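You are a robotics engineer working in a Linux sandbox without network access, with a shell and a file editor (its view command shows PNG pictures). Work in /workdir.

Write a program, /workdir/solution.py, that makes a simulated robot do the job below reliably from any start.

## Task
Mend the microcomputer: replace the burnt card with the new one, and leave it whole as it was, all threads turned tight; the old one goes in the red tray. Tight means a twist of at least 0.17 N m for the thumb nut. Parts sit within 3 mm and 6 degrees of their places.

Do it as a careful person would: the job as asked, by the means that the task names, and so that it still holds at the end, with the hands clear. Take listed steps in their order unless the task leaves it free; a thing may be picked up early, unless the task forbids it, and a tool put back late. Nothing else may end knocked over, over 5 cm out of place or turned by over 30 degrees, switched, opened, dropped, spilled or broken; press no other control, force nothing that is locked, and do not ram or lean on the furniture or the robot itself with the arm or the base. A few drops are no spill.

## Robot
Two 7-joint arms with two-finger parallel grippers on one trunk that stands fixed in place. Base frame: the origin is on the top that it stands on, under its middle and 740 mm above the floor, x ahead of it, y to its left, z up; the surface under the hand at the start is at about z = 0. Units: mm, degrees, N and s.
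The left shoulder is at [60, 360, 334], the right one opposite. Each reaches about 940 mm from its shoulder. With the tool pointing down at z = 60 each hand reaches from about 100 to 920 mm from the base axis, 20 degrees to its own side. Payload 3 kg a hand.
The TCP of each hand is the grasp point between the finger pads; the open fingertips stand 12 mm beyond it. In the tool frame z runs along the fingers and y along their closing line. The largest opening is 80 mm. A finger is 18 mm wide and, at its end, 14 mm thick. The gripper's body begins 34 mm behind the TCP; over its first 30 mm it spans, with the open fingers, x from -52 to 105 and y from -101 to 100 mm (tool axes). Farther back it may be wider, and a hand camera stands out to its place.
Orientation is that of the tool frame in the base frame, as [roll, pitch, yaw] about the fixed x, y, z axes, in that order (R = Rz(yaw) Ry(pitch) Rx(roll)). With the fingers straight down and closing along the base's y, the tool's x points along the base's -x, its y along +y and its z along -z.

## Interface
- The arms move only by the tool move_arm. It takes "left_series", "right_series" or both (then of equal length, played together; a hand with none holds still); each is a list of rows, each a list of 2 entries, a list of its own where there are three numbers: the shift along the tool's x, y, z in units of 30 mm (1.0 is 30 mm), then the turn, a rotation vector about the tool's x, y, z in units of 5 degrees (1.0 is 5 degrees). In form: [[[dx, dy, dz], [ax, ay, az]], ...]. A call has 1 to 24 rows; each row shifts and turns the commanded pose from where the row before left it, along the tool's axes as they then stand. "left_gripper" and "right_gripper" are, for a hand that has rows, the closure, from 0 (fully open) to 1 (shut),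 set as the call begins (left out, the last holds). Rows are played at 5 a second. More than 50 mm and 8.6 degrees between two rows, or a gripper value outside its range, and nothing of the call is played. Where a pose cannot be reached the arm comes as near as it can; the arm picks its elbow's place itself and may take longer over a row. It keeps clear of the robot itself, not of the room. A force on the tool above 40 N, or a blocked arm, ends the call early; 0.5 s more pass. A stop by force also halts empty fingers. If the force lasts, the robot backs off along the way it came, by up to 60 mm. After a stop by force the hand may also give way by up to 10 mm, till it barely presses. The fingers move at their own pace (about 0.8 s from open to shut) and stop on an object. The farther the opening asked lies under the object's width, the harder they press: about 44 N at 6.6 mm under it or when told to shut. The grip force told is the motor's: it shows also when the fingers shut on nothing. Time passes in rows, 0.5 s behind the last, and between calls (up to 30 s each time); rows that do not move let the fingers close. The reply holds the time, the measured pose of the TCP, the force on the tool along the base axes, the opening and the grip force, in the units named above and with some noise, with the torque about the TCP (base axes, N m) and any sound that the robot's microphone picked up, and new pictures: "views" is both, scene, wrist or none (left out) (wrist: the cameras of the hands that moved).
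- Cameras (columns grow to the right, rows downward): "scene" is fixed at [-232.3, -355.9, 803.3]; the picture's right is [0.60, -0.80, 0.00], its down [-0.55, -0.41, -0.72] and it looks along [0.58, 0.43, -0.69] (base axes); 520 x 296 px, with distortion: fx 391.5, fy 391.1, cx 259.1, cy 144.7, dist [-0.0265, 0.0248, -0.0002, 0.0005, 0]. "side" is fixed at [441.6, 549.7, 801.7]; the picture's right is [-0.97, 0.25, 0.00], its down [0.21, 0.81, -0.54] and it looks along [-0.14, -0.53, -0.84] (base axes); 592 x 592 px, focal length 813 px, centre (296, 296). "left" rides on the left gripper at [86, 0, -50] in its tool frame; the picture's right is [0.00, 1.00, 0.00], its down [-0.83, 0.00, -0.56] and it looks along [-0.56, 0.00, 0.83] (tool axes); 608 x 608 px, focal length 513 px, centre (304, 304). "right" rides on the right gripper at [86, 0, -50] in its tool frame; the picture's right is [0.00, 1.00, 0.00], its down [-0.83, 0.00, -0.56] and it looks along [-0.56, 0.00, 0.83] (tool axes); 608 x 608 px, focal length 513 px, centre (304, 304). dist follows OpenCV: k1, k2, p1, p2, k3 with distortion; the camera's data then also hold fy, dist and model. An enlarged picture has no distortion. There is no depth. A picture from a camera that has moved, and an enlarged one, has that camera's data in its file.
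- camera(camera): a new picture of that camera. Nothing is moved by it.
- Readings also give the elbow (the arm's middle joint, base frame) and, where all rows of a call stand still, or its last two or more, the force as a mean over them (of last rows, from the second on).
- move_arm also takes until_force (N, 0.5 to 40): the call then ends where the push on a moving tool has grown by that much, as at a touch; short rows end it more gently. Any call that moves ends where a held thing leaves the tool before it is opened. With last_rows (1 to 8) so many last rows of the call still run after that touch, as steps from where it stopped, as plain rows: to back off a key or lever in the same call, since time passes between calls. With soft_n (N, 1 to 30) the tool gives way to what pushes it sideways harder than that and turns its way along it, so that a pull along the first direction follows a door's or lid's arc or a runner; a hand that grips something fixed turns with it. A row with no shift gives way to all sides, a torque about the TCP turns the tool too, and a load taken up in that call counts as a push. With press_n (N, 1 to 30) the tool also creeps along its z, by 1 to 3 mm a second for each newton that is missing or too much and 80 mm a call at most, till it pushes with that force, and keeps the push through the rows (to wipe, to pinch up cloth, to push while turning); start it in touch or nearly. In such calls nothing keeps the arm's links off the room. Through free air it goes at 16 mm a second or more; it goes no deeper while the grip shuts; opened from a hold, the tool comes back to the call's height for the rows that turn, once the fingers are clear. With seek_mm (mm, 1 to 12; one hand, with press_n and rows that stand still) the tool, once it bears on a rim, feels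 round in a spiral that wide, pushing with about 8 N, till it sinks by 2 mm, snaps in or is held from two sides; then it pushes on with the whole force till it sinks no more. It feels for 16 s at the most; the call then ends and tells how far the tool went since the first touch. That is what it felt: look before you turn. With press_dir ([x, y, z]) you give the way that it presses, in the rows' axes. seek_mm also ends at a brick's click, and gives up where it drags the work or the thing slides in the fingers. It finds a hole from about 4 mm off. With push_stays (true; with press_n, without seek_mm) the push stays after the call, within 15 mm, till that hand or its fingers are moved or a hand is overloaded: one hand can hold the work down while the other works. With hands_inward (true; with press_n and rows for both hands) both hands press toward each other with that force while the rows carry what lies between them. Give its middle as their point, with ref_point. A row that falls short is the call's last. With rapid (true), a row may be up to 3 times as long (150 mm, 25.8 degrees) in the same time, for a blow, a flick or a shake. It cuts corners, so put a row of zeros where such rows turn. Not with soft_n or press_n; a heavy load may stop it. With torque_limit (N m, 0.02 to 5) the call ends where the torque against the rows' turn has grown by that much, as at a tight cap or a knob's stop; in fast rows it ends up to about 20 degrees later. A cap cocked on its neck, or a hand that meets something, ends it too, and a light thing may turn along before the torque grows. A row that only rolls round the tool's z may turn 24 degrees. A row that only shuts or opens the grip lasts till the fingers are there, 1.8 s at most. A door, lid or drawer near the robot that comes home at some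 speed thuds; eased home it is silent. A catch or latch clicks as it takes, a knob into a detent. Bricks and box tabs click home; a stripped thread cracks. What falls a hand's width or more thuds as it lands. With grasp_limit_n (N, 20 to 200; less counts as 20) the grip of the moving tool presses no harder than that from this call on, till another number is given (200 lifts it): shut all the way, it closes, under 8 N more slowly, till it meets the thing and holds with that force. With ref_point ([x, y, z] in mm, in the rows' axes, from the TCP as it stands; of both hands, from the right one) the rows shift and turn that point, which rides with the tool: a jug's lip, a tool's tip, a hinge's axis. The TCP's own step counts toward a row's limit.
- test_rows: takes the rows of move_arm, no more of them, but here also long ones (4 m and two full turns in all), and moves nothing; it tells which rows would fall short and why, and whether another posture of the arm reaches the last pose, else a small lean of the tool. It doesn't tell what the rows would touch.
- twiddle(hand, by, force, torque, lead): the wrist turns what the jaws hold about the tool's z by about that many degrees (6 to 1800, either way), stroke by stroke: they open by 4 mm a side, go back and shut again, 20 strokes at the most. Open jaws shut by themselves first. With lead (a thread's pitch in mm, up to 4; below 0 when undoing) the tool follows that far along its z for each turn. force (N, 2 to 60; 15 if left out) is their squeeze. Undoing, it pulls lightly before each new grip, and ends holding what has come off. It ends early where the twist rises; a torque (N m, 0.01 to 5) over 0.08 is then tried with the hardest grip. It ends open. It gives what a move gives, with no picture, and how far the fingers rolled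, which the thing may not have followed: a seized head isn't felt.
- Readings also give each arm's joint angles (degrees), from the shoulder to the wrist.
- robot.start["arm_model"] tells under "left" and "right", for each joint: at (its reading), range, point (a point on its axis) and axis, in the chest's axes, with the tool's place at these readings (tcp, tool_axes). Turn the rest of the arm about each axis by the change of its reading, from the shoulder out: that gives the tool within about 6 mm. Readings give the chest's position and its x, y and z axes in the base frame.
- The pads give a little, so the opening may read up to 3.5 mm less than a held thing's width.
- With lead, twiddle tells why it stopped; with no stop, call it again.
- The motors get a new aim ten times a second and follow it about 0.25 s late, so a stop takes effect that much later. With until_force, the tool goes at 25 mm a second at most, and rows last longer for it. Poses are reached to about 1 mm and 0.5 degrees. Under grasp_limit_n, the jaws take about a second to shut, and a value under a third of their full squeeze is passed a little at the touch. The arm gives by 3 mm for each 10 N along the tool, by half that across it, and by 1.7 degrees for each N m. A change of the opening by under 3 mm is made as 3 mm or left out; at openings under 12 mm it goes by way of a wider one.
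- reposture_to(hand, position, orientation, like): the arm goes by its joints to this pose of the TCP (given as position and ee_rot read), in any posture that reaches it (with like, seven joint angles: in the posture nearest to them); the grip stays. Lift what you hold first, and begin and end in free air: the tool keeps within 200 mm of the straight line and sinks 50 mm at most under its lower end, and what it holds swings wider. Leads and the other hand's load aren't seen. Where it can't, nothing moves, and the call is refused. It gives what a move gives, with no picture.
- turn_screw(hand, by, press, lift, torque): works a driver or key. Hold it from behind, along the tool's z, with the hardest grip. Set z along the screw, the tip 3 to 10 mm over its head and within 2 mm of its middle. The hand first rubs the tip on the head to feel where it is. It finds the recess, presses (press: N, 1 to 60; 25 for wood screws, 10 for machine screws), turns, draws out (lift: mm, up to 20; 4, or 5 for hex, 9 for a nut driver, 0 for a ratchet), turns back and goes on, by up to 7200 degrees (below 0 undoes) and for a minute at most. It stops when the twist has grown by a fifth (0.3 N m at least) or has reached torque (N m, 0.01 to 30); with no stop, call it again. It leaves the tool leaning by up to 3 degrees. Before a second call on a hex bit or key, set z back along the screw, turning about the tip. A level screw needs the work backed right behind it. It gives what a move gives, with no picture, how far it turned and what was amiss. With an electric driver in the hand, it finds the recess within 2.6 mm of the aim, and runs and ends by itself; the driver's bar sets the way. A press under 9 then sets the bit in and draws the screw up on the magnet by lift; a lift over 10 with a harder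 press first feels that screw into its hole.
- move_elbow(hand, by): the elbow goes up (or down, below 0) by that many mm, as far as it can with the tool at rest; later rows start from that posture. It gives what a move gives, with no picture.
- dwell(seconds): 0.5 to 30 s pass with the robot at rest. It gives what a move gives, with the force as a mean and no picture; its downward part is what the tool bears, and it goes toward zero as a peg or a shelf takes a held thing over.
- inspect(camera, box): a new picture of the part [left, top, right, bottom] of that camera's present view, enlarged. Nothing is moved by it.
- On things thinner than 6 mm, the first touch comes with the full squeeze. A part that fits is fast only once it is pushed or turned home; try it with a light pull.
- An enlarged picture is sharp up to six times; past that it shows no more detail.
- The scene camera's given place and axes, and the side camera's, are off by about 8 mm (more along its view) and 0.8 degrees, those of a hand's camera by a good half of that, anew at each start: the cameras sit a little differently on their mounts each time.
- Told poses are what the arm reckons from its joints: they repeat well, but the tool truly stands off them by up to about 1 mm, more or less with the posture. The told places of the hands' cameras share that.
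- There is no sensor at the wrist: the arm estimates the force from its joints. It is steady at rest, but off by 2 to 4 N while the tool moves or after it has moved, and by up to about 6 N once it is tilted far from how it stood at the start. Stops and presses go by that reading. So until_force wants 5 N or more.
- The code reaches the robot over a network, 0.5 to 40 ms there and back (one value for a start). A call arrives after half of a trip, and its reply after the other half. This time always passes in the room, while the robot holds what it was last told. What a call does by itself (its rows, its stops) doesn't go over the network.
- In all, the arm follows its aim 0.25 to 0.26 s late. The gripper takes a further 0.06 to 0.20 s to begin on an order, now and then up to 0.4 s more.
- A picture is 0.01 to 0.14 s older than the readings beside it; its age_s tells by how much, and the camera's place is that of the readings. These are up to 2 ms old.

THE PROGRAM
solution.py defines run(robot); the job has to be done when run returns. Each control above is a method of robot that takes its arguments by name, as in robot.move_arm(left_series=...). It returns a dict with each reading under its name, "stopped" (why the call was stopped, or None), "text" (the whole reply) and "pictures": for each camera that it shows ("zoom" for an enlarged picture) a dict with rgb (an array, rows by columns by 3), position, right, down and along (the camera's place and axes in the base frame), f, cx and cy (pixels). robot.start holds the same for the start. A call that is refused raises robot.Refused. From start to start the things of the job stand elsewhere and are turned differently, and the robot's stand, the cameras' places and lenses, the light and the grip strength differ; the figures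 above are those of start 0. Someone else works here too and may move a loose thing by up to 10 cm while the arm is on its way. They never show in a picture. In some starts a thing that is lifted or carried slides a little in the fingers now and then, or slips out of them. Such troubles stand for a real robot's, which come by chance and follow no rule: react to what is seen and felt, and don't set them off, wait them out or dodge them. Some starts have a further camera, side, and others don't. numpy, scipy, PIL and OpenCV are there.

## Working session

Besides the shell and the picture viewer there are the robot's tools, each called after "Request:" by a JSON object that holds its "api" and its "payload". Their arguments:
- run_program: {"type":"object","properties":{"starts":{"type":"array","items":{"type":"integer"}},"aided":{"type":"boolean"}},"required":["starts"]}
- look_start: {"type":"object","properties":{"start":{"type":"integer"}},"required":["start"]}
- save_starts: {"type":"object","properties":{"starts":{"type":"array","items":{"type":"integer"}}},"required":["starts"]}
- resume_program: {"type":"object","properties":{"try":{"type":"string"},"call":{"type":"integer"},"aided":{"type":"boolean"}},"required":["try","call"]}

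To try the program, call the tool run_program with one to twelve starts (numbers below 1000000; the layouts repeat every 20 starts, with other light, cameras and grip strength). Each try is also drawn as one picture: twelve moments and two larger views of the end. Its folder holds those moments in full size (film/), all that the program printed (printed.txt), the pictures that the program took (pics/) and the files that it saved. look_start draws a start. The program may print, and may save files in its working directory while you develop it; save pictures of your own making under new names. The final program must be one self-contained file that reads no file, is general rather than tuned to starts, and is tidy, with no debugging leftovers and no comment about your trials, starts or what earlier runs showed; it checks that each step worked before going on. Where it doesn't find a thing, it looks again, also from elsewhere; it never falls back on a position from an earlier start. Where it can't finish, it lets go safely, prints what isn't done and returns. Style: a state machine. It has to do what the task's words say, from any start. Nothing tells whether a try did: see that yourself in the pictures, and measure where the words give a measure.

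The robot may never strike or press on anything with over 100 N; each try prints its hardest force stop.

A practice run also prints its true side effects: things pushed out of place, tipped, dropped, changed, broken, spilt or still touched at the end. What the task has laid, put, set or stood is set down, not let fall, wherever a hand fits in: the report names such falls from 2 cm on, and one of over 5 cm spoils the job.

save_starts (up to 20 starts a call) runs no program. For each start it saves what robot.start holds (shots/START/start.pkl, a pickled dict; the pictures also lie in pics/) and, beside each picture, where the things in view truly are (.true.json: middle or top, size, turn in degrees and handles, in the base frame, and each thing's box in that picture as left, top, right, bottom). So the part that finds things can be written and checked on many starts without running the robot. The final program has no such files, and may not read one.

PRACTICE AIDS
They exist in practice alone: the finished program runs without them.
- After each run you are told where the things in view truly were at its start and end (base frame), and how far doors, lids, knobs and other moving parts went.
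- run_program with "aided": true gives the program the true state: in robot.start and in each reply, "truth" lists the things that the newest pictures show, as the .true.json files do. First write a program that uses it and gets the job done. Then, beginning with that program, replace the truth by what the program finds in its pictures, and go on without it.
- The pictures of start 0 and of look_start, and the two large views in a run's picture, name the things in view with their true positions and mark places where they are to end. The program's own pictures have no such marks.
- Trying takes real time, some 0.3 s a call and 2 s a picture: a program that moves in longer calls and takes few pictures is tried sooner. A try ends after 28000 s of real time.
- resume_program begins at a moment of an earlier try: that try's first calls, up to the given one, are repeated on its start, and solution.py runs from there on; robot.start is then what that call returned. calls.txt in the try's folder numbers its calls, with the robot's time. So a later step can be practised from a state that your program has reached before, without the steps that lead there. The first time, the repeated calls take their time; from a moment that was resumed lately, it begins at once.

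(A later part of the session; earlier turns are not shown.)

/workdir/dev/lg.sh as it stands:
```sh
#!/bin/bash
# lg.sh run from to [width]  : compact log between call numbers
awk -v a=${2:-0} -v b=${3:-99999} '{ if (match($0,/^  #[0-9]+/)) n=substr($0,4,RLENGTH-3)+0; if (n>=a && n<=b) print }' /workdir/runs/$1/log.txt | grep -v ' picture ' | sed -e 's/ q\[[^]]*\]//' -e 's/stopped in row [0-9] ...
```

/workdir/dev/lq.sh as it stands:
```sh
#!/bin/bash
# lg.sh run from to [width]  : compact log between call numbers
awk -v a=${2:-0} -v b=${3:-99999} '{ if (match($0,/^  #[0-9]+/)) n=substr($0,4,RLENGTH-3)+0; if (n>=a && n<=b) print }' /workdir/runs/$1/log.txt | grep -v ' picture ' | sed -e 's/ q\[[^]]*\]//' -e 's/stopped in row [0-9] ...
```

```bash
cd /workdir/dev; grep -n "STATE\|TROUBLE" ../runs/030_start158/log.txt | tail -27 | cut -c1-120; n=$(grep "STATE put the lid aside" ../runs/030_start158/log.txt | head -1 | awk '{print $NF}'); ./lq.sh 030_start158 $((n+12)) 260 150 | grep -v "swing<\|rise<\|raise_elbow" | head -75
```

```text
128:STATE undo the left nut call 83
216:STATE put the left nut aside call 147
231:STATE put the left nut aside call 156
233:STATE put the lid aside call 156
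262:TROUBLE put the lid aside the lid slipped out of the fingers
264:STATE put the lid aside call 173
362:TROUBLE put the lid aside the fingers missed the lid
365:STATE put the lid aside call 263
474:TROUBLE put the lid aside the lid cannot be found
475:STATE put the lid aside call 358
487:TROUBLE put the lid aside the fingers missed the lid
490:STATE put the lid aside call 368
580:TROUBLE put the lid aside the fingers missed the lid
583:STATE put the lid aside call 447
688:TROUBLE put the lid aside the fingers missed the lid
691:STATE put the lid aside call 542
729:TROUBLE put the lid aside the fingers missed the lid
732:STATE put the lid aside call 574
815:TROUBLE put the lid aside the left hand did not get where it was sent
818:STATE put the lid aside call 647
867:TROUBLE put the lid aside the fingers missed the lid
870:STATE put the lid aside call 691
993:TROUBLE put the lid aside the right hand did not get where it was sent
996:STATE put the lid aside call 799
1102:TROUBLE put the lid aside the lid cannot be found
1103:STATE put the lid aside call 890
1204:TROUBLE put the lid aside the lid cannot be found
#168 t304.9 L shut<grasp<take p[228.8 89.1 120.1] y-90.0 F[2.0, -0.3, -0.1] T0.06 w13.7 
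#169 t306.8 L feel<lift<take p[228.9 89.8 135.8] y-90.1 F[0.6, 1.6, -2.5] T0.03 w13.7 
hold [0.03 -0.65 15.04 | 179.90 -0.11 90.29] lean 0.1 share 0.96
AT lid [228.3  89.9 131.3] yaw -0.4 tilt 0.1
spot [484 612 0 | 0 0 -90]
routes [ 410.  313.  243.  896. 1060. 1103.  881.  314.  317.  367.  306.  937. 1336. 1331.  948.  319.  368.]
#172 t309.3 L travel<touch_bench<put_down p[308.5 157.0 158.6] y-90.2 F[1.6, 0.2, -0.4] T0.03 w0.0 the held thing left the tool; the commanded pose is
TROUBLE put the lid aside the lid slipped out of the fingers
#173 t311.6 L feel<back_off p[308.6 157.4 203.7] y-90.2 F[-0.1, -0.5, -2.1] T-0.03 w0.0 
STATE put the lid aside call 173
#174 t312.7 L travel<views_of<locate p[308.3 160.6 165.0] y-100.0 F[1.4, -0.6, -0.1] T0.17 w80.2 
#176 t315.3 L travel<views_of<locate p[311.7 155.8 164.6] y-180.1 F[0.7, -0.3, -1.2] T0.01 w80.2 
examine lid [307.8 157.   15. ] 0.82 [329.54 149.46 24.62 | -0.05 3.67 12.93]
#179 t322.2 L travel<views_of<places_to_examine p[358.9 200.2 290.3] y-140.2 F[-0.6, -0.6, -0.9] T-0.02 w80.2 
#182 t325.6 L travel<views_of<places_to_examine p[241.0 39.1 265.7] y-119.8 F[2.8, -1.5, -0.3] T0.36 w80.2 
#184 t331.8 L travel<views_of<locate p[332.6 117.4 162.2] y-99.7 F[-0.1, 0.2, -0.5] T0.09 w80.2 
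#186 t334.4 L travel<views_of<locate p[335.1 113.1 162.0] y-180.3 F[0.8, -1.4, -1.7] T-0.03 w80.2 
examine lid [332.19 113.26  12.  ] 0.82 [329.54 149.46 24.62 | -0.05 3.67 12.93]
#188 t342.8 L travel<views_of<places_to_examine p[422.7 299.6 289.6] y-59.6 F[0.1, -2.4, -1.0] T-0.01 w80.2 
#190 t345.4 L travel<views_of<places_to_examine p[391.6 218.9 289.7] y20.0 F[0.8, 0.4, -2.5] T-0.09 w80.2 
#193 t353.7 L travel<views_of<places_to_examine p[326.9 295.2 295.4] y-60.2 F[2.9, -2.0, -2.4] T0.06 w80.2 
#195 t356.7 L travel<views_of<places_to_examine p[376.8 448.8 263.2] y-120.1 F[1.0, -0.2, -1.7] T0.01 w80.2 
#198 t365.2 L travel<views_of<places_to_examine p[182.7 109.3 263.8] y-80.2 F[2.5, -1.0, -0.7] T-0.01 w80.2 
routes [ 896.  259. 1088. 1388. 1361. 1015.  226.  219.  219.  263. 1120. 1481. 1447. 1200.  240.  222.  228.]
#201 t372.4 L travel<views_of<places_to_examine p[264.5 87.1 263.9] y-200.2 F[1.6, -0.1, -1.0] T-0.06 w80.2 
#202 t373.8 L travel<views_of<places_to_examine p[291.4 194.1 263.3] y-200.1 F[1.1, 0.4, -1.4] T0.06 w80.2 
#205 t381.2 L travel<views_of<locate p[336.5 145.2 161.4] y-139.8 F[1.0, -0.2, -1.0] T0.11 w80.2 
#207 t383.8 L travel<views_of<locate p[333.2 146.1 162.8] y-59.8 F[-0.1, -1.1, 0.3] T0.01 w80.2 
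examine lid [334.19 142.86  12.  ] 0.98 [344.92 83.56 24.99 | 0 3.72 12.91]
#209 t390.1 L travel<views_of<places_to_examine p[165.3 36.7 294.8] y-80.6 F[1.8, -0.7, -1.9] T0.07 w80.2 
#212 t396.2 L travel<views_of<places_to_examine p[193.4 13.9 290.2] y-240.1 F[-0.3, 0.9, 0.0] T0.09 w80.2 
#215 t404.4 L travel<views_of<places_to_examine p[319.1 52.3 289.3] y-100.1 F[0.1, -2.4, -0.2] T-0.12 w80.2 
#217 t407.0 L travel<views_of<places_to_examine p[374.6 -13.8 290.8] y-180.2 F[-0.7, 0.4, 0.1] T0.02 w80.2 
#219 t415.2 L travel<views_of<places_to_examine p[388.6 72.6 291.0] y-0.0 F[2.6, 0.9, 1.1] T0.01 w80.2 
routes [285. 337. 292. 294. 292. 292. 292. 294. 337. 395. 343. 298. 327. 300. 300. 311. 395.]
#221 t418.2 L travel<views_of<places_to_examine p[466.1 137.6 289.4] y-100.3 F[0.7, -0.4, -0.5] T-0.05 w80.2 
routes [ 293.  387.  336.  293.  290.  289.  289.  333.  386. 1298.  390.  295. 1137.  356.  289.  384. 1292.]
#223 t425.7 L travel<views_of<places_to_examine p[455.1 475.2 289.9] y-39.6 F[-0.1, 0.5, -1.2] T0.0 w80.2 
#226 t429.3 L travel<views_of<places_to_examine p[456.8 389.2 289.8] y39.9 F[1.4, 0.4, 0.4] T-0.06 w80.2 
#228 t434.8 L travel<views_of<places_to_examine p[342.0 484.5 295.2] y-19.9 F[-0.2, -2.7, -1.2] T-0.11 w80.2 
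#231 t438.1 L travel<views_of<places_to_examine p[238.6 618.5 263.8] y-60.4 F[1.1, -2.1, -0.2] T0.06 w80.2 
#234 t446.5 L travel<withdraw<use p[228.4 89.9 360.2] y-90.6 F[-1.3, -0.3, -0.2] T0.02 w80.2 
#240 t462.8 R travel<views_of<places_to_examine p[115.7 4.4 263.1] y160.3 F[-0.1, -0.3, 0.1] T0.11 w79.8 
routes [ 541.  222.  905. 1225.  615.  602.  588.  478.  210.  216. 1257. 1456. 1246.  647. 1183.  260.  216.]
#242 t468.2 R travel<views_of<places_to_examine p[179.1 23.9 263.9] y31.4 F[0.2, -0.1, 0.6] T0.14 w79.8 
#243 t469.8 R travel<views_of<places_to_examine p[111.7 97.9 264.7] y20.2 F[1.0, 0.4, 0.2] T0.01 w79.8 
#245 t475.6 R travel<views_of<places_to_examine p[126.0 -86.1 294.5] y59.9 F[0.9, 1.4, 0.5] T0.0 w79.8 
#247 t480.0 R travel<views_of<places_to_examine p[246.6 -118.1 263.2] y179.9 F[0.4, 0.0, 0.1] T0.07 w79.8 
#250 t488.2 R travel<views_of<places_to_examine p[284.2 -49.5 265.6] y100.3 F[1.4, 0.5, 0.5] T0.04 w79.8 
#252 t492.6 R travel<views_of<places_to_examine p[438.8 -136.0 262.4] y200.1 F[-1.1, 1.4, 0.7] T0.17 w79.8 
#254 t499.9 R travel<views_of<places_to_examine p[474.5 -175.5 290.1] y59.7 F[-0.1, -0.3, -0.2] T0.1 w79.8 
#256 t503.9 R travel<views_of<places_to_examine p[470.9 -118.6 295.2] y180.3 F[-0.1, 0.2, 0.8] T0.18 w79.8 
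AT lid [345.6  83.7  35.5] yaw 12.9 tilt 3.7
drag right 113.5 [350.13 86.13 66.45 | 180 -20 -150] [331.85 224.93 66.45 | 180 -20 -150]
#258 t511.3 R travel<drag<take p[351.4 87.5 151.1] y29.4 F[0.9, 0.6, 1.2] T0.19 w11.8 
#259 t512.2 R go<travel<drag p[349.0 86.2 111.9] y30.2 F[-1.3, 1.0, 0.9] T0.23 w11.8 
#260 t514.4 R feel<drag<take p[350.6 85.1 73.4] y30.2 F[-0.6, 0.9, 0.9] T0.25 w11.8 
```

View /workdir/runs/030_start158/film.png

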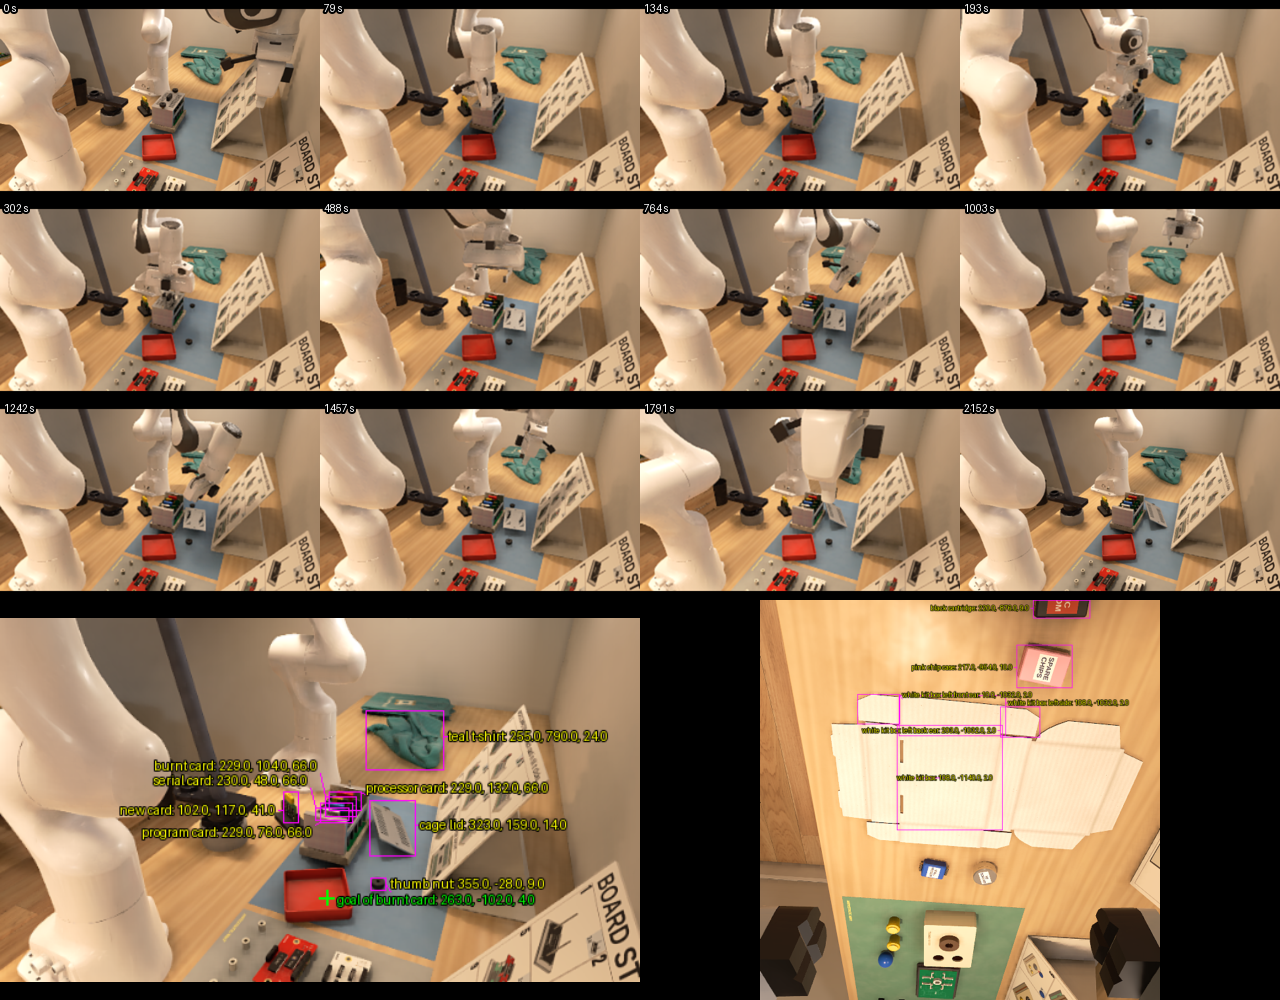

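```bash
cd /workdir/dev; n=$(grep "STATE set the right nut" ../runs/030_start144/log.txt | head -1 | awk '{print $NF}'); grep -n "AT right nut" ../runs/030_start144/log.txt | tail -8;  ./lq.sh 030_start144 $n 330 150 | grep -v "swing<\|rise<\|raise_elbow" | head -50
```

```text
91:    AT right nut [280.4 -81.9 118.2] yaw 0.5 tilt 0.0
98:    AT right nut [280.4 -81.9 118.9] yaw 0.5 tilt 0.0
105:    AT right nut [280.4 -81.9 119.7] yaw 0.5 tilt 0.0
111:    AT right nut [281.3 -81.8 135.3] yaw -58.2 tilt 1.6
120:    AT right nut [ 147.5 -108.2    7.7] yaw -89.6 tilt 0.0
125:    AT right nut [ 147.2 -108.     8.7] yaw -89.6 tilt 0.0
527:    AT right nut [278.1 -17.8 111.2] yaw 0.1 tilt 0.0
549:    AT right nut [194.2 -45.5   7.8] yaw 0.0 tilt 0.0
AT lid [279.9 -10.5 115.5] yaw 0.9 tilt 0.0
STATE put the lid on call 272
AT cage [279.9 -10.5  58. ] yaw 0.9 tilt 0.0
AT lid [279.9 -10.5 115.5] yaw 0.9 tilt 0.0
STATE set the right nut on its stud call 272
grip left 4.9 tight 3 [147.22 -108.02 18.22 | 180 0 -15]
#273 t487.4 L travel<take<fetch p[146.8 -106.8 149.0] y-195.2 F[1.1, 2.0, -0.8] T0.05 w36.8 
#274 t488.9 L go<travel<take p[146.8 -109.2 63.3] y-195.0 F[1.7, 1.3, 0.7] T0.03 w36.8 
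TROUBLE set the right nut on its stud the right nut is not where it was
#276 t490.1 L open<back_off p[146.5 -107.9 62.9] y-195.0 F[2.0, 1.9, 0.8] T0.02 w46.8 
#277 t492.6 L feel<back_off p[146.8 -108.1 108.5] y-195.0 F[0.1, 2.5, -1.5] T0.04 w46.8 
STATE set the right nut on its stud call 277
#279 t496.1 L travel<views_of<locate p[149.4 -105.8 162.5] y-120.1 F[1.7, 0.5, -2.2] T-0.04 w79.8 
#281 t498.6 L travel<views_of<locate p[150.4 -109.0 163.3] y-200.2 F[-0.2, 1.3, -0.6] T-0.02 w79.8 
examine right nut [ 147.22 -108.02   12.22] 0.9 [210.98 -73.66 78.32 | 66.03 -12.51 118.07]
#283 t503.3 L travel<views_of<places_to_examine p[180.5 -49.5 290.6] y-119.6 F[1.0, 1.1, -0.5] T-0.03 w79.8 
#285 t505.9 L travel<views_of<places_to_examine p[208.9 -131.8 288.6] y-200.4 F[0.9, 1.5, 0.6] T-0.03 w79.8 
#287 t509.5 L travel<views_of<locate p[199.0 -43.6 159.4] y-119.6 F[0.7, 0.3, -1.3] T0.07 w79.8 
#289 t512.6 L travel<views_of<locate p[199.9 -49.7 159.2] y-220.3 F[1.0, 2.3, -2.5] T0.07 w79.8 
examine right nut [196.85 -46.77   9.46] 0.9 [210.98 -73.66 78.32 | 66.03 -12.51 118.07]
#291 t517.7 L travel<views_of<locate p[281.1 -17.7 263.0] y-119.7 F[0.6, 0.6, -2.2] T-0.03 w79.8 
#293 t520.3 L travel<views_of<locate p[283.1 -22.3 261.3] y-200.5 F[0.0, 0.3, -0.7] T0.06 w79.8 
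examine right nut [279.67 -20.84 112.45] 1.06 [278.10 -17.75 119.72 | 1.46 -7.10 0.07]
#295 t525.3 L travel<views_of<locate p[275.9 38.5 161.3] y-99.6 F[1.4, 0.9, 0.2] T0.02 w79.8 
#297 t527.8 L travel<views_of<locate p[279.4 34.7 161.7] y-180.5 F[-0.8, 1.5, -0.7] T0.01 w79.8 
examine right nut [275.47  34.86  11.53] 1.06 [278.10 -17.75 119.72 | 1.46 -7.10 0.07]
AT right nut [278.1 -17.8 111.2] yaw 0.1 tilt 0.0
#299 t532.6 L travel<see_cage<locate p[279.6 -10.7 200.2] y-88.7 F[0.6, 0.2, -0.7] T-0.04 w79.8 
AT cage [279.7 -10.4  58. ] yaw 0.8 tilt 0.0
AT lid [279.7 -10.4 115.5] yaw 0.8 tilt 0.0
grip left 1.7 tight 2 [278.10 -17.75 120.72 | 180 0 90]
#301 t534.4 L travel<take<fetch p[277.8 -17.4 165.8] y-89.9 F[1.5, 0.9, -1.9] T0.0 w36.1 
TROUBLE set the right nut on its stud the right nut is not where it was
#303 t535.4 L open<back_off p[277.8 -17.4 165.8] y-89.9 F[1.6, 0.9, -2.0] T-0.01 w46.2 
#304 t537.7 L feel<back_off p[277.7 -17.7 211.3] y-90.0 F[-0.3, 0.0, -2.5] T-0.09 w46.2 
STATE set the right nut on its stud call 304
#305 t538.7 L travel<views_of<locate p[278.7 -13.8 264.6] y-100.0 F[0.6, 1.7, -0.8] T0.0 w80.0 
#307 t541.2 L travel<views_of<locate p[275.3 -16.9 265.0] y-19.7 F[0.8, 3.4, -0.7] T-0.03 w80.0 
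examine right nut [278.1  -17.75 114.72] 1.38 [194.22 -45.49 16.30 | 1.38 1.52 0.04]
AT right nut [194.2 -45.5   7.8] yaw 0.0 tilt 0.0
TROUBLE set the right nut on its stud there is no way to take the right nut
STATE set the right nut on its stud call 308
TROUBLE set the right nut on its stud there is no way to take the right nut
STATE set the right nut on its stud call 308
TROUBLE set the right nut on its stud there is no way to take the right nut
STATE set the right nut on its stud call 308
TROUBLE set the right nut on its stud there is no way to take the right nut
STATE set the right nut on its stud call 308
TROUBLE set the right nut on its stud there is no way to take the right nut
STATE set the right nut on its stud call 308
```

```bash
cd /workdir/dev; n=$(grep "STATE put the new card" ../runs/030_start147/log.txt | head -1 | awk '{print $NF}'); ./lq.sh 030_start147 $n 1200 130 | grep -v "^#\|routes" | head -70
```

```text
examine burnt card [249.24 -78.55  51.7 ] 1.44 [265.10 -77.96 9.51 | -85.63 -0.48 -51.18]
AT burnt card [237.9 -99.9   6.8] yaw -51.2 tilt 85.6
STATE put the new card in its slot call 204
examine new card [156.29 142.88  68.  ] 1.2 [156.62 141.58 75.48 | -0.97 0.80 167.50]
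AT new card [156.6 141.6  40.5] yaw 167.5 tilt 0.0
grip right 9.9 tight 0 [156.23 139.82 78.02 | 180 -10 77.50]
AT new card [157.2 142.2  40.2] yaw 167.8 tilt 0.0
hold [0.84 0.34 3.08 | 170.77 -0.32 90.03] lean 9.2 share 0.93
AT new card [157.6 141.1  85.3] yaw -12.1 tilt 0.9
spot [292 292 0 | 0 0 0]
AT new card [266.7 292.7  26.4] yaw 90.2 tilt 41.2
examine new card [284.43 292.81  46.77] 1.37 [305.28 291.30 5.68 | 89.18 1.37 88.70]
AT new card [270.3 292.1   5.2] yaw 88.7 tilt 89.2
grip left 97.3 tight 3 [302.46 291.53 18.15 | -177.90 -49.16 177.11]
AT new card [269.2 291.3   3.8] yaw 88.9 tilt 90.1
hold [-11.88 0.50 6.61 | -139.66 -0.91 90.24] lean -40.3 share 0.75
AT new card [269.2 291.7  48.5] yaw 89.5 tilt 90.2
spot [308 308 0 | 0 0 -15]
AT new card [278.1 316.7   4.4] yaw 75.5 tilt 90.1
examine new card [304.22 309.94   4.28] 1.42 [312.12 308.32 3.93 | 89.94 -0.65 75.62]
AT new card [278.2 317.    3.9] yaw 75.6 tilt 89.9
grip left 101.8 tight 6 [308.91 309.07 17.09 | 178.99 -49.93 166.39]
AT new card [277.7 317.2   3.5] yaw 75.4 tilt 89.8
hold [-12.47 0.75 6.29 | -139.53 -0.51 89.24] lean -40.5 share 0.76
AT new card [277.  317.1  48.5] yaw 75.9 tilt 90.3
spot [308 308 0 | 0 0 -15]
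AT new card [277.4 316.4   3.8] yaw 76.1 tilt 90.1
examine new card [303.61 309.9    3.74] 1.41 [311.44 308.13 3.91 | 89.97 -0.70 76.09]
AT new card [277.5 316.5   3.9] yaw 76.1 tilt 90.0
grip left 96.9 tight 2 [308.23 308.84 17.12 | 178.90 -49.96 166.92]
AT new card [276.9 316.5   3.6] yaw 76.0 tilt 89.9
hold [-12.13 0.25 6.08 | -139.83 -0.79 89.58] lean -40.2 share 0.76
AT new card [276.6 316.7  48.6] yaw 76.8 tilt 90.3
spot [308 308 0 | 0 0 -15]
AT new card [277.4 316.5   4.1] yaw 75.8 tilt 90.2
examine new card [303.55 309.93   4.02] 1.4 [311.33 308.64 3.64 | 89.99 -0.58 75.99]
AT new card [277.4 317.1   3.6] yaw 76.0 tilt 90.0
grip left 97.3 tight 2 [308.13 309.37 17.04 | 179.10 -49.99 166.68]
AT new card [276.8 317.4   3.6] yaw 76.0 tilt 90.1
hold [-12.05 0.63 5.42 | -139.86 -0.70 89.97] lean -40.1 share 0.74
AT new card [277.2 317.5  48.9] yaw 76.5 tilt 90.1
spot [308 308 0 | 0 0 -15]
AT new card [278.5 316.6   3.5] yaw 75.5 tilt 90.0
examine new card [304.62 309.8    3.5 ] 1.4 [312.39 308.24 3.97 | 89.93 -0.58 75.64]
AT new card [278.5 316.9   3.9] yaw 75.6 tilt 89.9
grip left 101.6 tight 6 [309.18 308.99 17.04 | 179.11 -49.93 166.32]
AT new card [278.1 316.5   3.7] yaw 75.6 tilt 90.2
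hold [-11.63 0.84 6.62 | -140.64 -1.10 90.05] lean -39.4 share 0.75
AT new card [278.  316.7  48.2] yaw 76.6 tilt 89.7
spot [308 308 0 | 0 0 -15]
AT new card [277.4 316.8   4.4] yaw 75.8 tilt 89.8
TROUBLE put the new card in its slot the new card cannot be got into a good grip
STATE put the new card in its slot call 366
examine new card [303.59 310.16   4.49] 1.37 [311.47 308.76 3.95 | 89.74 -0.54 75.45]
AT new card [277.6 317.6   3.8] yaw 75.5 tilt 89.7
grip left 96.7 tight 2 [308.22 309.54 17.03 | 179.16 -49.74 166.10]
AT new card [277.  316.6   3.6] yaw 75.8 tilt 90.1
hold [-12.78 0.78 5.37 | -139.98 -0.46 89.60] lean -40.0 share 0.75
AT new card [277.5 316.   49. ] yaw 76.6 tilt 89.7
spot [308 308 0 | 0 0 -15]
AT new card [278.2 315.9   4. ] yaw 75.7 tilt 89.8
examine new card [304.36 309.2    4.05] 1.41 [312.69 307.49 4.15 | 89.62 -0.29 75.85]
AT new card [278.8 316.    3.9] yaw 75.8 tilt 89.6
grip left 101.0 tight 6 [310.04 308.12 16.87 | 179.56 -49.61 166.18]
AT new card [278.2 316.2   3.8] yaw 75.8 tilt 89.8
hold [-12.65 0.67 6.57 | -139.42 -0.63 90.15] lean -40.6 share 0.75
AT new card [277.7 316.4  48.5] yaw 76.1 tilt 90.5
spot [308 308 0 | 0 0 -15]
AT new card [277.3 316.5   3.9] yaw 75.4 tilt 89.9
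examine new card [303.41 309.69   3.91] 1.42 [311.36 307.96 3.92 | 89.89 -0.52 75.49]
```

```bash
cd /workdir/dev; sed -n 1,87p things.py; sed -n 117,383p things.py
```

```text
def blobs(view, colour, size):
    """The middles of the picture's best patches of a colour and about this size (mm)."""
    span, image = view.span(size), view.colours[colour] * view.clear
    level = cv2.GaussianBlur(cv2.blur(image, (span, span)) - cv2.blur(image, (3 * span, 3 * span)), (0, 0), span / 8)
    found = []
    while len(found) < 40 and level.max() > 0.12:
        row, column = np.unravel_index(level.argmax(), level.shape)
        found.append((column, row))
        cv2.circle(level, (int(column), int(row)), span, 0, -1)
    return np.array(found, float).reshape(-1, 2)


class Patch:
    """Points of a thing that have a colour. Given a normal, they show only from that side."""
    sharpness = 1

    def __init__(self, colour, points, normal=None, grazing=0.15):
        self.colour, self.points, self.normal, self.grazing = colour, np.array(points, float), normal, grazing

    def shown(self, view, poses):
        """Where the points are at each pose, and how well they face the camera."""
        spots = carry_each(poses, self.points)
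        if self.normal is None:
            return spots, 1.0
        sight = view.eye - spots[:, 0]
        facing = np.sum(sight * (poses[:, :3, :3] @ self.normal), 1) / np.linalg.norm(sight, axis=1)
        return spots, ramp(facing, self.grazing, self.grazing + 0.25)[:, None]


class Halo(Patch):
    """A ring that faces the camera and keeps a margin round some points of a thing."""
    RING = arc((0, 0, 0), 1, count=20).points

    def __init__(self, colour, points, margin, sharpness=1):
        super().__init__(colour, points)
        self.margin, self.sharpness = margin, sharpness

    def shown(self, view, poses):
        spots, ring = carry_each(poses, self.points), self.RING @ view.T[:3, :3].T
        middle = spots.mean(1, keepdims=True)
        return middle + (((spots - middle) @ ring.T).max(1) + self.margin)[..., None] * ring, 1.0


def painted(views, poses, paint):
    """How well the pictures' colours agree with a list of patches at each of several poses, from 0 to 1."""
    total, weight = 0.3 * np.log(0.3), 0.3
    for view in views:
        for patch in paint:
            spots, facing = patch.shown(view, poses)
            uv = view.project(spots)
            seen = view.sees(uv) * facing
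            agreement = np.sum(view.sample(view.colours[patch.colour], uv) * seen, 1) / (seen.sum(1) + 1e-6)
            total, weight = total + seen.mean(1) * np.log(agreement ** patch.sharpness + 0.02), weight + seen.mean(1)
    return np.exp(total / weight)


def orientations(leans, yaws, rolls=(0,)):
    return np.array([turn('z', yaw) @ turn('x', lean) @ turn('y', roll) for lean in leans for yaw in yaws for roll in rolls])


class Thing:
    """A part of the job. `T` is its pose, or None while it is lost; `last` is the pose it was last known in.

    For finding it, a kind of thing gives its `paint` and `solids`, the `centre` and `size` of its first patch,
    the `heights` at which that may be, and the `turns` it may lie in. For holding it, it gives the `handle` point
    and how far beyond the TCP that should be (`depth`); the fingers close along its x axis. It comes free within
    `lift` mm and `pull` N, lies on the bench at the tilts `rests`, and is fitted with the hand's tilt within `leans`.
    It can be drawn along the bench by pressing on one of its `pads`.
    """
    slack, axes, halo, level, leans, contrast = (3, 3, 2, 3, 3, 3), [1, 2], [], 3, (-15, 20), 1.0

    def __init__(self, name):
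        self.name, self.T, self.last, self.twin = name, None, None, None

    def lose(self, last=None):
        self.T, self.last = None, self.last if last is None else last

    @property
    def middle(self):
        return carry(self.last, self.centre)

    @property
    def bottom(self):
        return carry(self.last, self.cloud)[:, 2].min()

    def identify(self, views, near):
        """How sure it is, from about 1 on, that the thing lies near a point, and its pose there."""
        def judged(score, T, reaches):
            merit, T = self.refit(views, T, reaches)
            sure = merit * self.possible(T[None])[0] + score / 2 + 0.04 * self.kept_turn(T)
            return sure * (not self.is_twin(T)), T, score

        fits = sorted((judged(*guess, (18, 10, 6, 3, 2)) for guess in self.shortlist(views, near)), key=first)
        jolts = nudge(np.random.default_rng(0).normal(size=(8, 6)) * self.slack * (0.4, 0.4, 0.4, 1.5, 1.5, 1.5))
        fits += [judged(score, T @ jolt, (8, 5, 3, 2)) for _, T, score in fits[-4:] for jolt in jolts]
        return max(fits, key=first, default=(0, None))[:2]

    def likeness(self, views, poses):
        return painted(views, poses, self.paint) * self.possible(poses)

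    def possible(self, poses):
        """1 for each pose that it can have, down to 0 for one that takes it through something."""
        return ramp((poses[:, 2, :3] @ self.cloud.T).min(1) + poses[:, 2, 3], -16, -5)

    def polish(self, views, T):
        """The score and the pose near T that the colours bear out best."""
        trials = np.random.default_rng(0).normal(size=(150, 6)) * self.slack * (1, 1, 1, 3, 3, 3)
        about = pose(self.centre)
        for scale in (1.0, 0.7, 0.5, 0.3):
            scores = self.likeness(views, T @ about @ nudge(scale * trials) @ inv(about))
            T = T @ about @ nudge(scale * trials[np.argsort(-scores)[:8]].mean(0)) @ inv(about)
        return self.likeness(views, T[None])[0], T

    def model_at(self, T):
        return Model(self.solids)

    def refit(self, views, T, reaches=(12, 6, 3, 2)):
        """A better pose near T, and how well edges and colours bear it out, from 0 to 1."""
        T, share = fit(views, self.model_at(T), T, self.slack, reaches)
        len(views) > 1 or note('    refit', self.name, show(T), 'share %.2f' % share, self.paint and painted(views, T[None], self.paint).round(2))  #dev
        return share / self.contrast * min(1, painted(views, T[None], self.paint)[0] / 0.6 if self.paint else 1), T

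    def measure(self, view):
        return self.refit([view], self.T)

    def is_twin(self, T):
        """True if a pose is that of the other thing of its kind."""
        if self.twin is None or self.twin.last is None:
            return False
        return np.linalg.norm(carry(T - self.twin.last, [self.handle, self.cloud.mean(0)]), axis=1).min() < 0.6 * self.width

    def kept_turn(self, T):
        """1 if a pose is turned like the last one, down to -1 for the opposite."""
        return np.sum(T[:3, self.axes] * self.last[:3, self.axes], 0).min()

    def fit_in_hand(self, view, tool, hold):
        """Seeks it round its supposed place between the fingers. Returns the share of edges found and the hold."""
        about = pose(carry(hold, self.handle))
        slides = np.insert(block((-9, 9), (-6, 15), (-48, 48), 3), [1, 2, 3], 0, axis=1)
        slides = slides[np.argsort(np.linalg.norm(slides * (1, 1, 1, 1, 0.5, 1), axis=1))]
        starts = tool @ about @ nudge(slides) @ inv(about) @ hold
        best = (0.0, starts[0])
        for T in self.likely_starts(view, starts):
            T, share = fit([view], self.model_in_hand, T, (1, 3, 3, 5, 1.5, 1.5), (12, 6, 3, 2))
            note('    in hand', show(inv(tool) @ T), 'share %.2f' % share)  #dev
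            best = max(best, (share - self.doubt(view, T), T), key=first)
            if best[0] > self.sure:
                break
        return best[0], inv(tool) @ best[1]

    def doubt(self, view, T):
        """How much the colours speak against a pose in the hand."""
        return 0

    def likely_starts(self, view, starts):
        """Most often it has kept its place or sunk straight down."""
        return [*(raised(starts[0], -depth) for depth in range(0, 24, 3)), *starts[1:24]]

    def laid_flat(self, T):
        return T

    def grip(self, T, R):
        """The tool pose with the orientation R that takes it at the pose T."""
        return self.off_floor(T, pose(carry(T, self.handle), R) @ pose((0, 0, -self.depth)))

    def off_floor(self, T, tool):
        """Raises a tool pose till the fingertips are clear of what the thing lies on."""
        floor = max(carry(T, self.cloud)[:, 2].min(), 0)
        return raised(tool, max(0, floor + 1.2 - carry(tool, finger_cloud(self.opening))[:, 2].min()))

    def is_pinched(self, hold):
        return False

    def squared(self, hold):
        """A hold as the closed fingers make it: centred, and with its x axis on their line."""
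        if abs(hold[1, 2]) > 0.6 or self.is_pinched(hold):
            return hold
        x, z = np.array([0, np.copysign(1, hold[1, 0]), 0]), hold[:3, 2] * (1, 0, 1)
        z = z / np.linalg.norm(z)
        return pose(carry(hold, self.handle) * (1, 0, 1), np.column_stack([x, np.cross(z, x), z])) @ pose(-self.handle)


class Tray(Thing):
    FLOOR = 4.0
    rim = np.vstack([block((x, x), (-57, 57), (26, 26)) for x in (-57, 57)]
                    + [block((-57, 57), (y, y), (26, 26)) for y in (-57, 57)])
    cloud = np.vstack([rim, block((-50, 50), (-50, 50), (0, 0), 25)])
    solids = [box((-57.5, 57.5), (-57.5, 57.5), (0, 26), 2)]
    paint = [Patch('red', block((-53, 53), (-53, 53), (24, 24), 13)), Patch('not red', rim * (1.13, 1.13, 1))]
    centre, size, heights, turns = np.array([0, 0, 24]), 90, [24], orientations([0], range(-45, 45, 5))
    slack, contrast = (4, 4, 0, 0, 0, 3), 0.65


class Card(Thing):
    """Its frame lies in the middle of the tab's top, with the chips toward -y. It is held by the tab's ends."""
    cloud = np.vstack([block((-35, 35), (0, 0), (-70, -12)), block((-18, 18), (-4.5, 4.5), (-16, 0), 18)])
    solids = [box((-18, 18), (-4.5, 4.5), (-16, 0), 1), box((-35, 35), (-0.8, 0.8), (-62, -12)),
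              box((-17.5, 27.5), (-0.8, 0.8), (-70, -61))]
    body = np.vstack([block((-35, 35), (0, 0), (-62, -12), 2), block((-17, 27), (0, 0), (-70, -64), 2),
                      block((-18, 18), (-4.5, 4.5), (-16, 0), 3)])
    tab = Model([box((-18, 18), (-4.5, 4.5), (-8, 8), 1)])
    chips = np.array([(x, 0, z) for x in (-21, -7, 7, 21) for z in (-30, -35, -49)], float)
    board = np.vstack([block((x, x), (0, 0), (-57, -15), 7) for x in (-32, 32)] + [chips])
    paint = [Patch('yellow', block((-16, 16), (-2.5, 2.5), (-14, -2), 5)), Patch('board', board),
             Patch('not green', chips - (0, 3, 0), (0, -1, 0)), Patch('green', chips, (0, 1, 0)),
             Halo('not yellow', block((-17, 17), (-4, 4), (-15, -1), 40), 2.5, sharpness=4)]
    foot = [Patch('yellow', block((-15, 25), (0, 0), (-68.5, -64), 1.5)), Patch('green', block((-33, 33), (0, 0), (-60.5, -60.5), 2))]
    centre, size, heights = np.array([0, 0, -8]), 14, range(4, 150, 3)
    turns = np.vstack([orientations((0, 15, -15, 88, -88), range(0, 360, 10)),
                       orientations((0, 15, -15), range(0, 360, 15), (-70, -45, -30, -15, 15, 30, 45, 70)),
                       orientations((0, 20, -20), range(0, 360, 20), range(95, 266, 24)),
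                       orientations((30, -30, 50, -50, 70, -70), range(0, 360, 20), range(-90, 91, 30))])
    handle, depth, width, opening, squeeze, lift, pull = np.array([0, 0, -8]), 10.4, 35.5, 50, 60, 45, 9
    rests, leans, model_in_hand, sure = (90, -90), (-17, 28), Model(solids), 0.84
    pads = np.array([(0, 0, -8), (0, 0, -35), (-18, 0, -35), (18, 0, -35), (0, 0, -52)])

    def __init__(self, name, cage):
        super().__init__(name)
        self.cage = cage

    def possible(self, poses):
        return super().possible(poses) * ramp(self.cage.clash(carry_each(poses, self.cloud)), 0.25, 0.02)

    def shortlist(self, views, near):
        """In the cage the board hardly stands out, so the tab is also fitted alone, and then tried every way round."""
        found, about, tabs = super().shortlist(views, near), pose(self.handle), []
        for (_, T), roll in product(found, (0, 30, -30)):
            T, share = fit(views, self.tab, T @ about @ pose(R=turn('x', roll)), (4, 4, 4, 25, 20, 20), (14, 8, 5, 3, 2))
            tabs.append((-share * painted(views, (T @ inv(about))[None], self.paint[:1] + self.paint[4:])[0], T))
        poses = [T @ pose(R=R) @ inv(about) for _, T in sorted(tabs, key=first)[:4]
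                 for R in (np.eye(3), *(turn(axis, 180) for axis in 'xyz'))]
        return found + [(self.likeness(views, T[None])[0], T) for T in poses]

    def model_at(self, T):
        """Standing, it is in its stand or in the cage, and only its top shows."""
        return self.top if tilt_of(T) < 25 else Model(self.solids)

    def top(self, eye):
        edges = Model(self.solids)(eye)
        return edges.where(edges.points[:, 2] > -27)

    def kept_turn(self, T):
        """A card that fell and still stands will hardly have turned its back."""
        kept = super().kept_turn(T)
        return 5 * kept if kept < 0 and max(tilt_of(T), tilt_of(self.last)) < 30 else kept

    def fit_in_hand(self, view, tool, hold):
        """In the hand, it shows plainly which side has the chips."""
        holds = np.array([hold, hold @ pose(R=turn('z', 180))])
        supposed, turned = painted([view], tool @ holds, self.paint)
        return super().fit_in_hand(view, tool, holds[int(turned > max(1.8 * supposed, 0.6))])

    def laid_flat(self, T):
        """The pose it would have if it fell over where it leans."""
        down = np.copysign(1, T[2, 1]) * UP
        x = np.cross(down, T[:3, 2])
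        x /= np.linalg.norm(x) + 1e-9
        middle = carry(T, (0, 0, -35)) * (1, 1, 0) + 4 * UP
        return pose(middle, np.column_stack([x, down, np.cross(x, down)])) @ pose((0, 0, 35))

    def likely_starts(self, view, starts):
        return [starts[0], *starts[np.argsort(-painted([view], starts, self.paint + self.foot))[:8]], *starts[1:12]]

    def doubt(self, view, T):
        """The rows of chips have edges like the board's foot; the gold contacts tell them apart."""
        foot, whole = (painted([view], T[None], paint)[0] for paint in (self.foot, self.paint))
        return 0.12 * ramp(foot, 0.55, 0.2) + 0.2 * ramp(whole, 0.7, 0.4)

    def is_pinched(self, hold):
        return abs(hold[1, 1]) > 0.6

    def pinches(self, T, opening):
        """Tool poses for taking a card that stands on edge by its faces, anywhere along its top."""
        found, yaw = [], yaw_of(T[:, 1:]) + 90
        for half, tilt in product((0, 180), (0, -18, 18)):
            tool = hand_pose(*carry(T, (0, 0, -35)), yaw + half, tilt)
            x, y, z = carry(inv(tool) @ T, self.body).T
            for along, depth in product(range(-42, 43, 6), (6, 10, 15)):
                under = np.abs(x - along) < 9
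                tip = z[under].min(initial=np.inf) + depth
                between = y[under & (z < tip)]
                if len(between) > 20 and np.ptp(between) < opening - 7 and tip - z.min() < 40:
                    found.append(tool @ pose((along, (between.min() + between.max()) / 2, tip - FINGERTIP)))
        return found if abs(T[2, 1]) < 0.75 else []

    def grips(self, T):
        """The fingers may lean any way about the tab's length or stand to one side, and end just short of the board."""
        found = []
        for side, yaw, lean in product((0, 3.5, -3.5, 7, -7), (90, -90), range(-120, 121, 5)):
            tool = self.grip(T @ pose((0, side, 0)), (T @ hand_pose(0, 0, 0, yaw, lean))[:3, :3])
            finger = carry(inv(T) @ tool, block((-9, 9), (0, 0), (-8, FINGERTIP), 1))
            level = finger[np.abs(finger[:, 1]) < 2, 2]
            if len(level) > 20 and tilt_of(tool) > 123 and side * T[2, 1] > -2:
                found.append(self.off_floor(T, pose(T[:3, 2] * (-10.9 - level.min())) @ tool))
        return found


class BurntCard(Card):
    paint = [Patch('yellow', block((-16, -4), (-2.5, 2.5), (-14, -2), 4)), *Card.paint[1:3], Card.paint[4],
             Patch('not yellow', block((5, 9), (-2, 2), (-10, -4), 3))]
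    centre, size, leans = np.array([-10, 0, -8]), 11, (-180, 180)


class Nut(Thing):
    """Its frame lies in the middle of its top. `side` tells its stud; `height` is how far above its seat it is on it."""
    LENGTH = 17.0
    cloud = np.vstack([arc((0, 0, z), radius, count=16).points for radius, z in ((12, 0), (12, -10), (6.5, -LENGTH))])
    solids = [round_body(((11.7, 0), (12.6, -0.9), (12.6, -9.4), (11.7, -10.3))), round_body(((6.5, -9.5), (6.5, -LENGTH)))]
    hole = arc((0, 0, 0), 3.5, count=20, hole=True)
    halo = [Halo('not dark', [(0, 0, -5)], 19)]
    paint = [Patch('dark', np.vstack([arc((0, 0, z), 10.5, count=12).points for z in (-1.5, -8.5)])), *halo,
             Patch('dark', arc((0, 0, 0), 5, count=6).points, (0, 0, 1)),
             Patch('yellow', arc((0, 0, -15.5), 4, count=8).points, (0, 0, -1), -0.3)]
    centre, size, heights = np.array([0, 0, -5]), 18, range(5, 141, 3)
    turns = np.vstack([orientations((0, 180), [0]), orientations((25, 49, 70, 90, 120, 150), range(0, 360, 15))])
    slack, axes, level = (3, 3, 2, 4, 4, 0), [2], 12
    handle, depth, width, opening, squeeze, lift, pull = centre, 6.0, 23.5, 36, 30, 10, 6
    rests, model_in_hand, sure, pads = (0,), Model(solids, [hole]), 0.88, centre[None]

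    def __init__(self, name, side):
        super().__init__(name)
        self.side, self.height = side, 0.0

    def lose(self, last=None):
        super().lose(last)
        self.height = None

    def likeness(self, views, poses):
        """Its colours tell little of its tilt; in doubt, it is upright."""
        return super().likeness(views, poses) * (0.95 + 0.05 * ramp(poses[:, 2, 2], 0.9, 1))

    def model_at(self, T):
        return Model(self.solids if tilt_of(T) > 25 else self.solids[:1], [self.hole])

    def grips(self, T):
        """Any way round; for a nut that lies, also squarely across its axis."""
        yaws, tilts = list(range(0, 360, 15)), [0, -25, 25, 40, 50]
        if 10 < tilt_of(T) < 170:
            yaws += [np.degrees(np.arctan2(T[1, 2], T[0, 2])) + half for half in (0, 180)]
            tilts += [min(tilt_of(T), 50)]
        return [self.grip(T, hand_pose(0, 0, 0, yaw, tilt)[:3, :3]) for yaw in yaws for tilt in tilts]


class Lid(Thing):
    """Its frame lies in the middle of its top face, y through the holes. It is held across its handle."""
    cloud = np.vstack([block((-45, 45), (-82, 82), (-2, -2)), block((-7, 7), (-20, 20), (23, 23))])
    solids = [box((-45, 45), (-82, 82), (-2, 0))]
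    paint, centre, heights = None, np.zeros(3), (2, 12, LID_TOP, LID_TOP + 9)
    handle, depth, width, opening, squeeze, lift, pull = np.array([0, 0, 10]), 5.0, 13.5, 34, 40, 16, 9
    rests, model_in_hand, sure = (0,), staticmethod(lid_model), 0.93
    pads = np.array([(0, 0, 20), (-28, 0, 0), (28, 0, 0), (0, -48, 0), (0, 48, 0)])
```

```bash
cd /workdir/dev; n=$(grep "STATE put the new card" ../runs/028_start134/log.txt | head -1 | awk '{print $NF}'); ./lq.sh 028_start134 $n 300 130 | grep -v "^#\|routes" | head -24; grep -l "pivot" ../runs/0*/log.txt | tail -12; n=$(grep "STATE put the new card" ../runs/030_start147/log.txt | head -1 | awk '{print $NF}'); ./lq.sh 030_start147 $n 245 150 | grep  "^#" | grep -v "swing\|rise" | head -40
```

```text
examine burnt card [ 283.57 -208.46   43.54] 1.43 [295.22 -200.82 8.77 | -86.24 -0.39 -12.73]
AT burnt card [ 287.5 -234.9    6.5] yaw -12.7 tilt 86.2
STATE put the new card in its slot call 201
examine new card [146.62 134.29  68.  ] 1.47 [143.99 134.01 75.77 | 0.63 -0.28 -36.93]
AT new card [144.  134.   40.8] yaw -36.9 tilt 0.0
grip right 17.2 tight 13 [142.90 132.56 78.31 | -180 10 -126.93]
AT new card [143.8 134.6  40.5] yaw -36.9 tilt 0.0
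TROUBLE put the new card in its slot the new card slipped out of the fingers
STATE put the new card in its slot call 219
examine new card [143.11 134.24  59.  ] 1.45 [144.07 134.10 76.08 | 0.10 -0.14 -36.81]
AT new card [144.1 134.1  41.1] yaw -36.8 tilt 0.0
grip right 17.1 tight 13 [142.99 132.66 78.62 | -180 10 -126.81]
AT new card [143.5 134.7  40.5] yaw -36.8 tilt 0.0
hold [-2.40 -0.04 2.84 | 170.21 0.19 -89.78] lean -9.8 share 0.89
AT new card [143.8 134.4  86. ] yaw -37.1 tilt 0.2
AT cage [229.4 -10.3  58. ] yaw 0.7 tilt 0.0
hold [-1.69 -0.20 2.60 | 170.19 0.10 -89.87] lean -9.8 share 0.87
AT new card [229.5   3.  115.8] yaw 0.8 tilt 0.0
AT cage [229.4 -10.1  58. ] yaw 0.7 tilt 0.0
STATE press the new card home call 244
AT new card [229.    3.9  65.8] yaw 0.6 tilt 0.0
AT cage [229.2 -10.5  58. ] yaw 0.7 tilt 0.0
seated True [-0.01 -0.18 0.23 | 0 -0.03 -0] 0.9838709677419355
AT new card [229.    3.3  65.8] yaw 0.7 tilt 0.0
../runs/015_start45/log.txt
../runs/015_start47/log.txt
../runs/017_start55/log.txt
../runs/022_start85/log.txt
../runs/022_start96/log.txt
../runs/025_start115/log.txt
../runs/026_start115/log.txt
#205 t369.5 L travel<withdraw<use p[278.5 90.2 361.1] y-89.7 F[-0.8, 0.9, -0.2] T-0.01 w80.0 
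#210 t382.5 R travel<views_of<locate p[178.4 106.7 212.4] y119.7 F[0.6, -0.6, 0.8] T-0.16 w79.4 
#212 t384.6 R travel<views_of<locate p[198.6 142.8 212.2] y180.7 F[0.1, -1.1, 1.4] T-0.06 w79.4 
#214 t394.8 R travel<take<fetch p[153.6 132.3 150.5] y257.2 F[1.6, 1.1, 0.7] T-0.03 w50.3 
#215 t395.8 R go<travel<take p[155.3 132.2 121.4] y257.4 F[1.1, -0.2, 0.8] T-0.05 w50.3 
#217 t396.6 R go<approach<grasp p[154.3 134.8 112.9] y257.4 F[0.9, 1.5, 1.1] T-0.12 w50.3 
#218 t398.5 R feel<approach<grasp p[156.6 139.7 84.1] y257.9 F[0.9, 0.6, 2.7] T-0.03 w50.3 
#219 t400.0 R feel<approach<grasp p[156.4 140.3 77.6] y257.9 F[3.0, -0.1, 0.2] T-0.01 w50.3 
#220 t401.4 R shut<grasp<take p[156.6 140.4 77.5] y257.9 F[2.0, 0.1, 0.4] T0.03 w35.0 
#221 t405.5 R feel<lift<take p[156.8 139.3 123.2] y257.8 F[1.2, 0.3, -2.3] T-0.08 w35.0 
#224 t411.9 R travel<touch_bench<put_down p[278.2 86.1 195.0] y136.2 F[-0.3, 1.8, 0.5] T-0.03 w35.0 
#225 t417.2 R travel<touch_bench<put_down p[285.6 201.4 181.1] y0.3 F[-0.7, -2.0, 0.3] T-0.27 w35.0 
#226 t418.7 R travel<touch_bench<put_down p[292.1 293.2 120.2] y0.0 F[-2.2, -2.3, 0.8] T-0.3 w35.0 
#227 t420.9 R go<descend<travel p[291.9 291.7 84.2] y-0.1 F[-0.8, -2.0, 1.2] T-0.17 w35.0 
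#228 t422.2 R feel<lower<touch_bench p[292.4 292.0 64.6] y-0.1 F[-0.7, -2.3, 1.8] T-0.27 w35.0 
#229 t425.2 R feel<lower<touch_bench p[292.6 292.5 54.1] y0.0 F[0.3, -1.9, 2.3] T-0.26 w35.0 TOUCH
#230 t426.3 R open<release<put_down p[292.4 292.5 54.2] y-0.0 F[-0.7, -0.8, 0.4] T-0.12 w50.0 
#231 t427.4 R go<release<put_down p[327.0 292.6 83.4] y-0.0 F[0.3, -1.6, 0.8] T-0.21 w50.0 
#233 t433.8 R travel<views_of<locate p[257.0 142.5 151.1] y95.4 F[1.9, 1.9, 0.7] T-0.08 w80.0 
#234 t435.3 R travel<views_of<locate p[293.4 251.4 190.5] y100.2 F[0.2, 0.1, 1.2] T-0.16 w80.0 
#236 t437.6 R travel<views_of<locate p[323.4 277.9 191.2] y159.9 F[0.2, -1.4, 0.0] T-0.03 w80.0 
#238 t446.3 R travel<withdraw<use p[278.9 90.6 360.1] y89.9 F[0.0, 1.6, 0.3] T-0.11 w80.0 
#243 t460.9 L travel<take<fetch p[337.6 291.3 149.7] y-1.4 F[0.6, -1.4, 1.5] T-0.16 w50.0 
#244 t462.6 L go<travel<take p[335.4 291.6 47.3] y-1.5 F[-0.7, -2.5, 0.5] T-0.14 w50.0 
```

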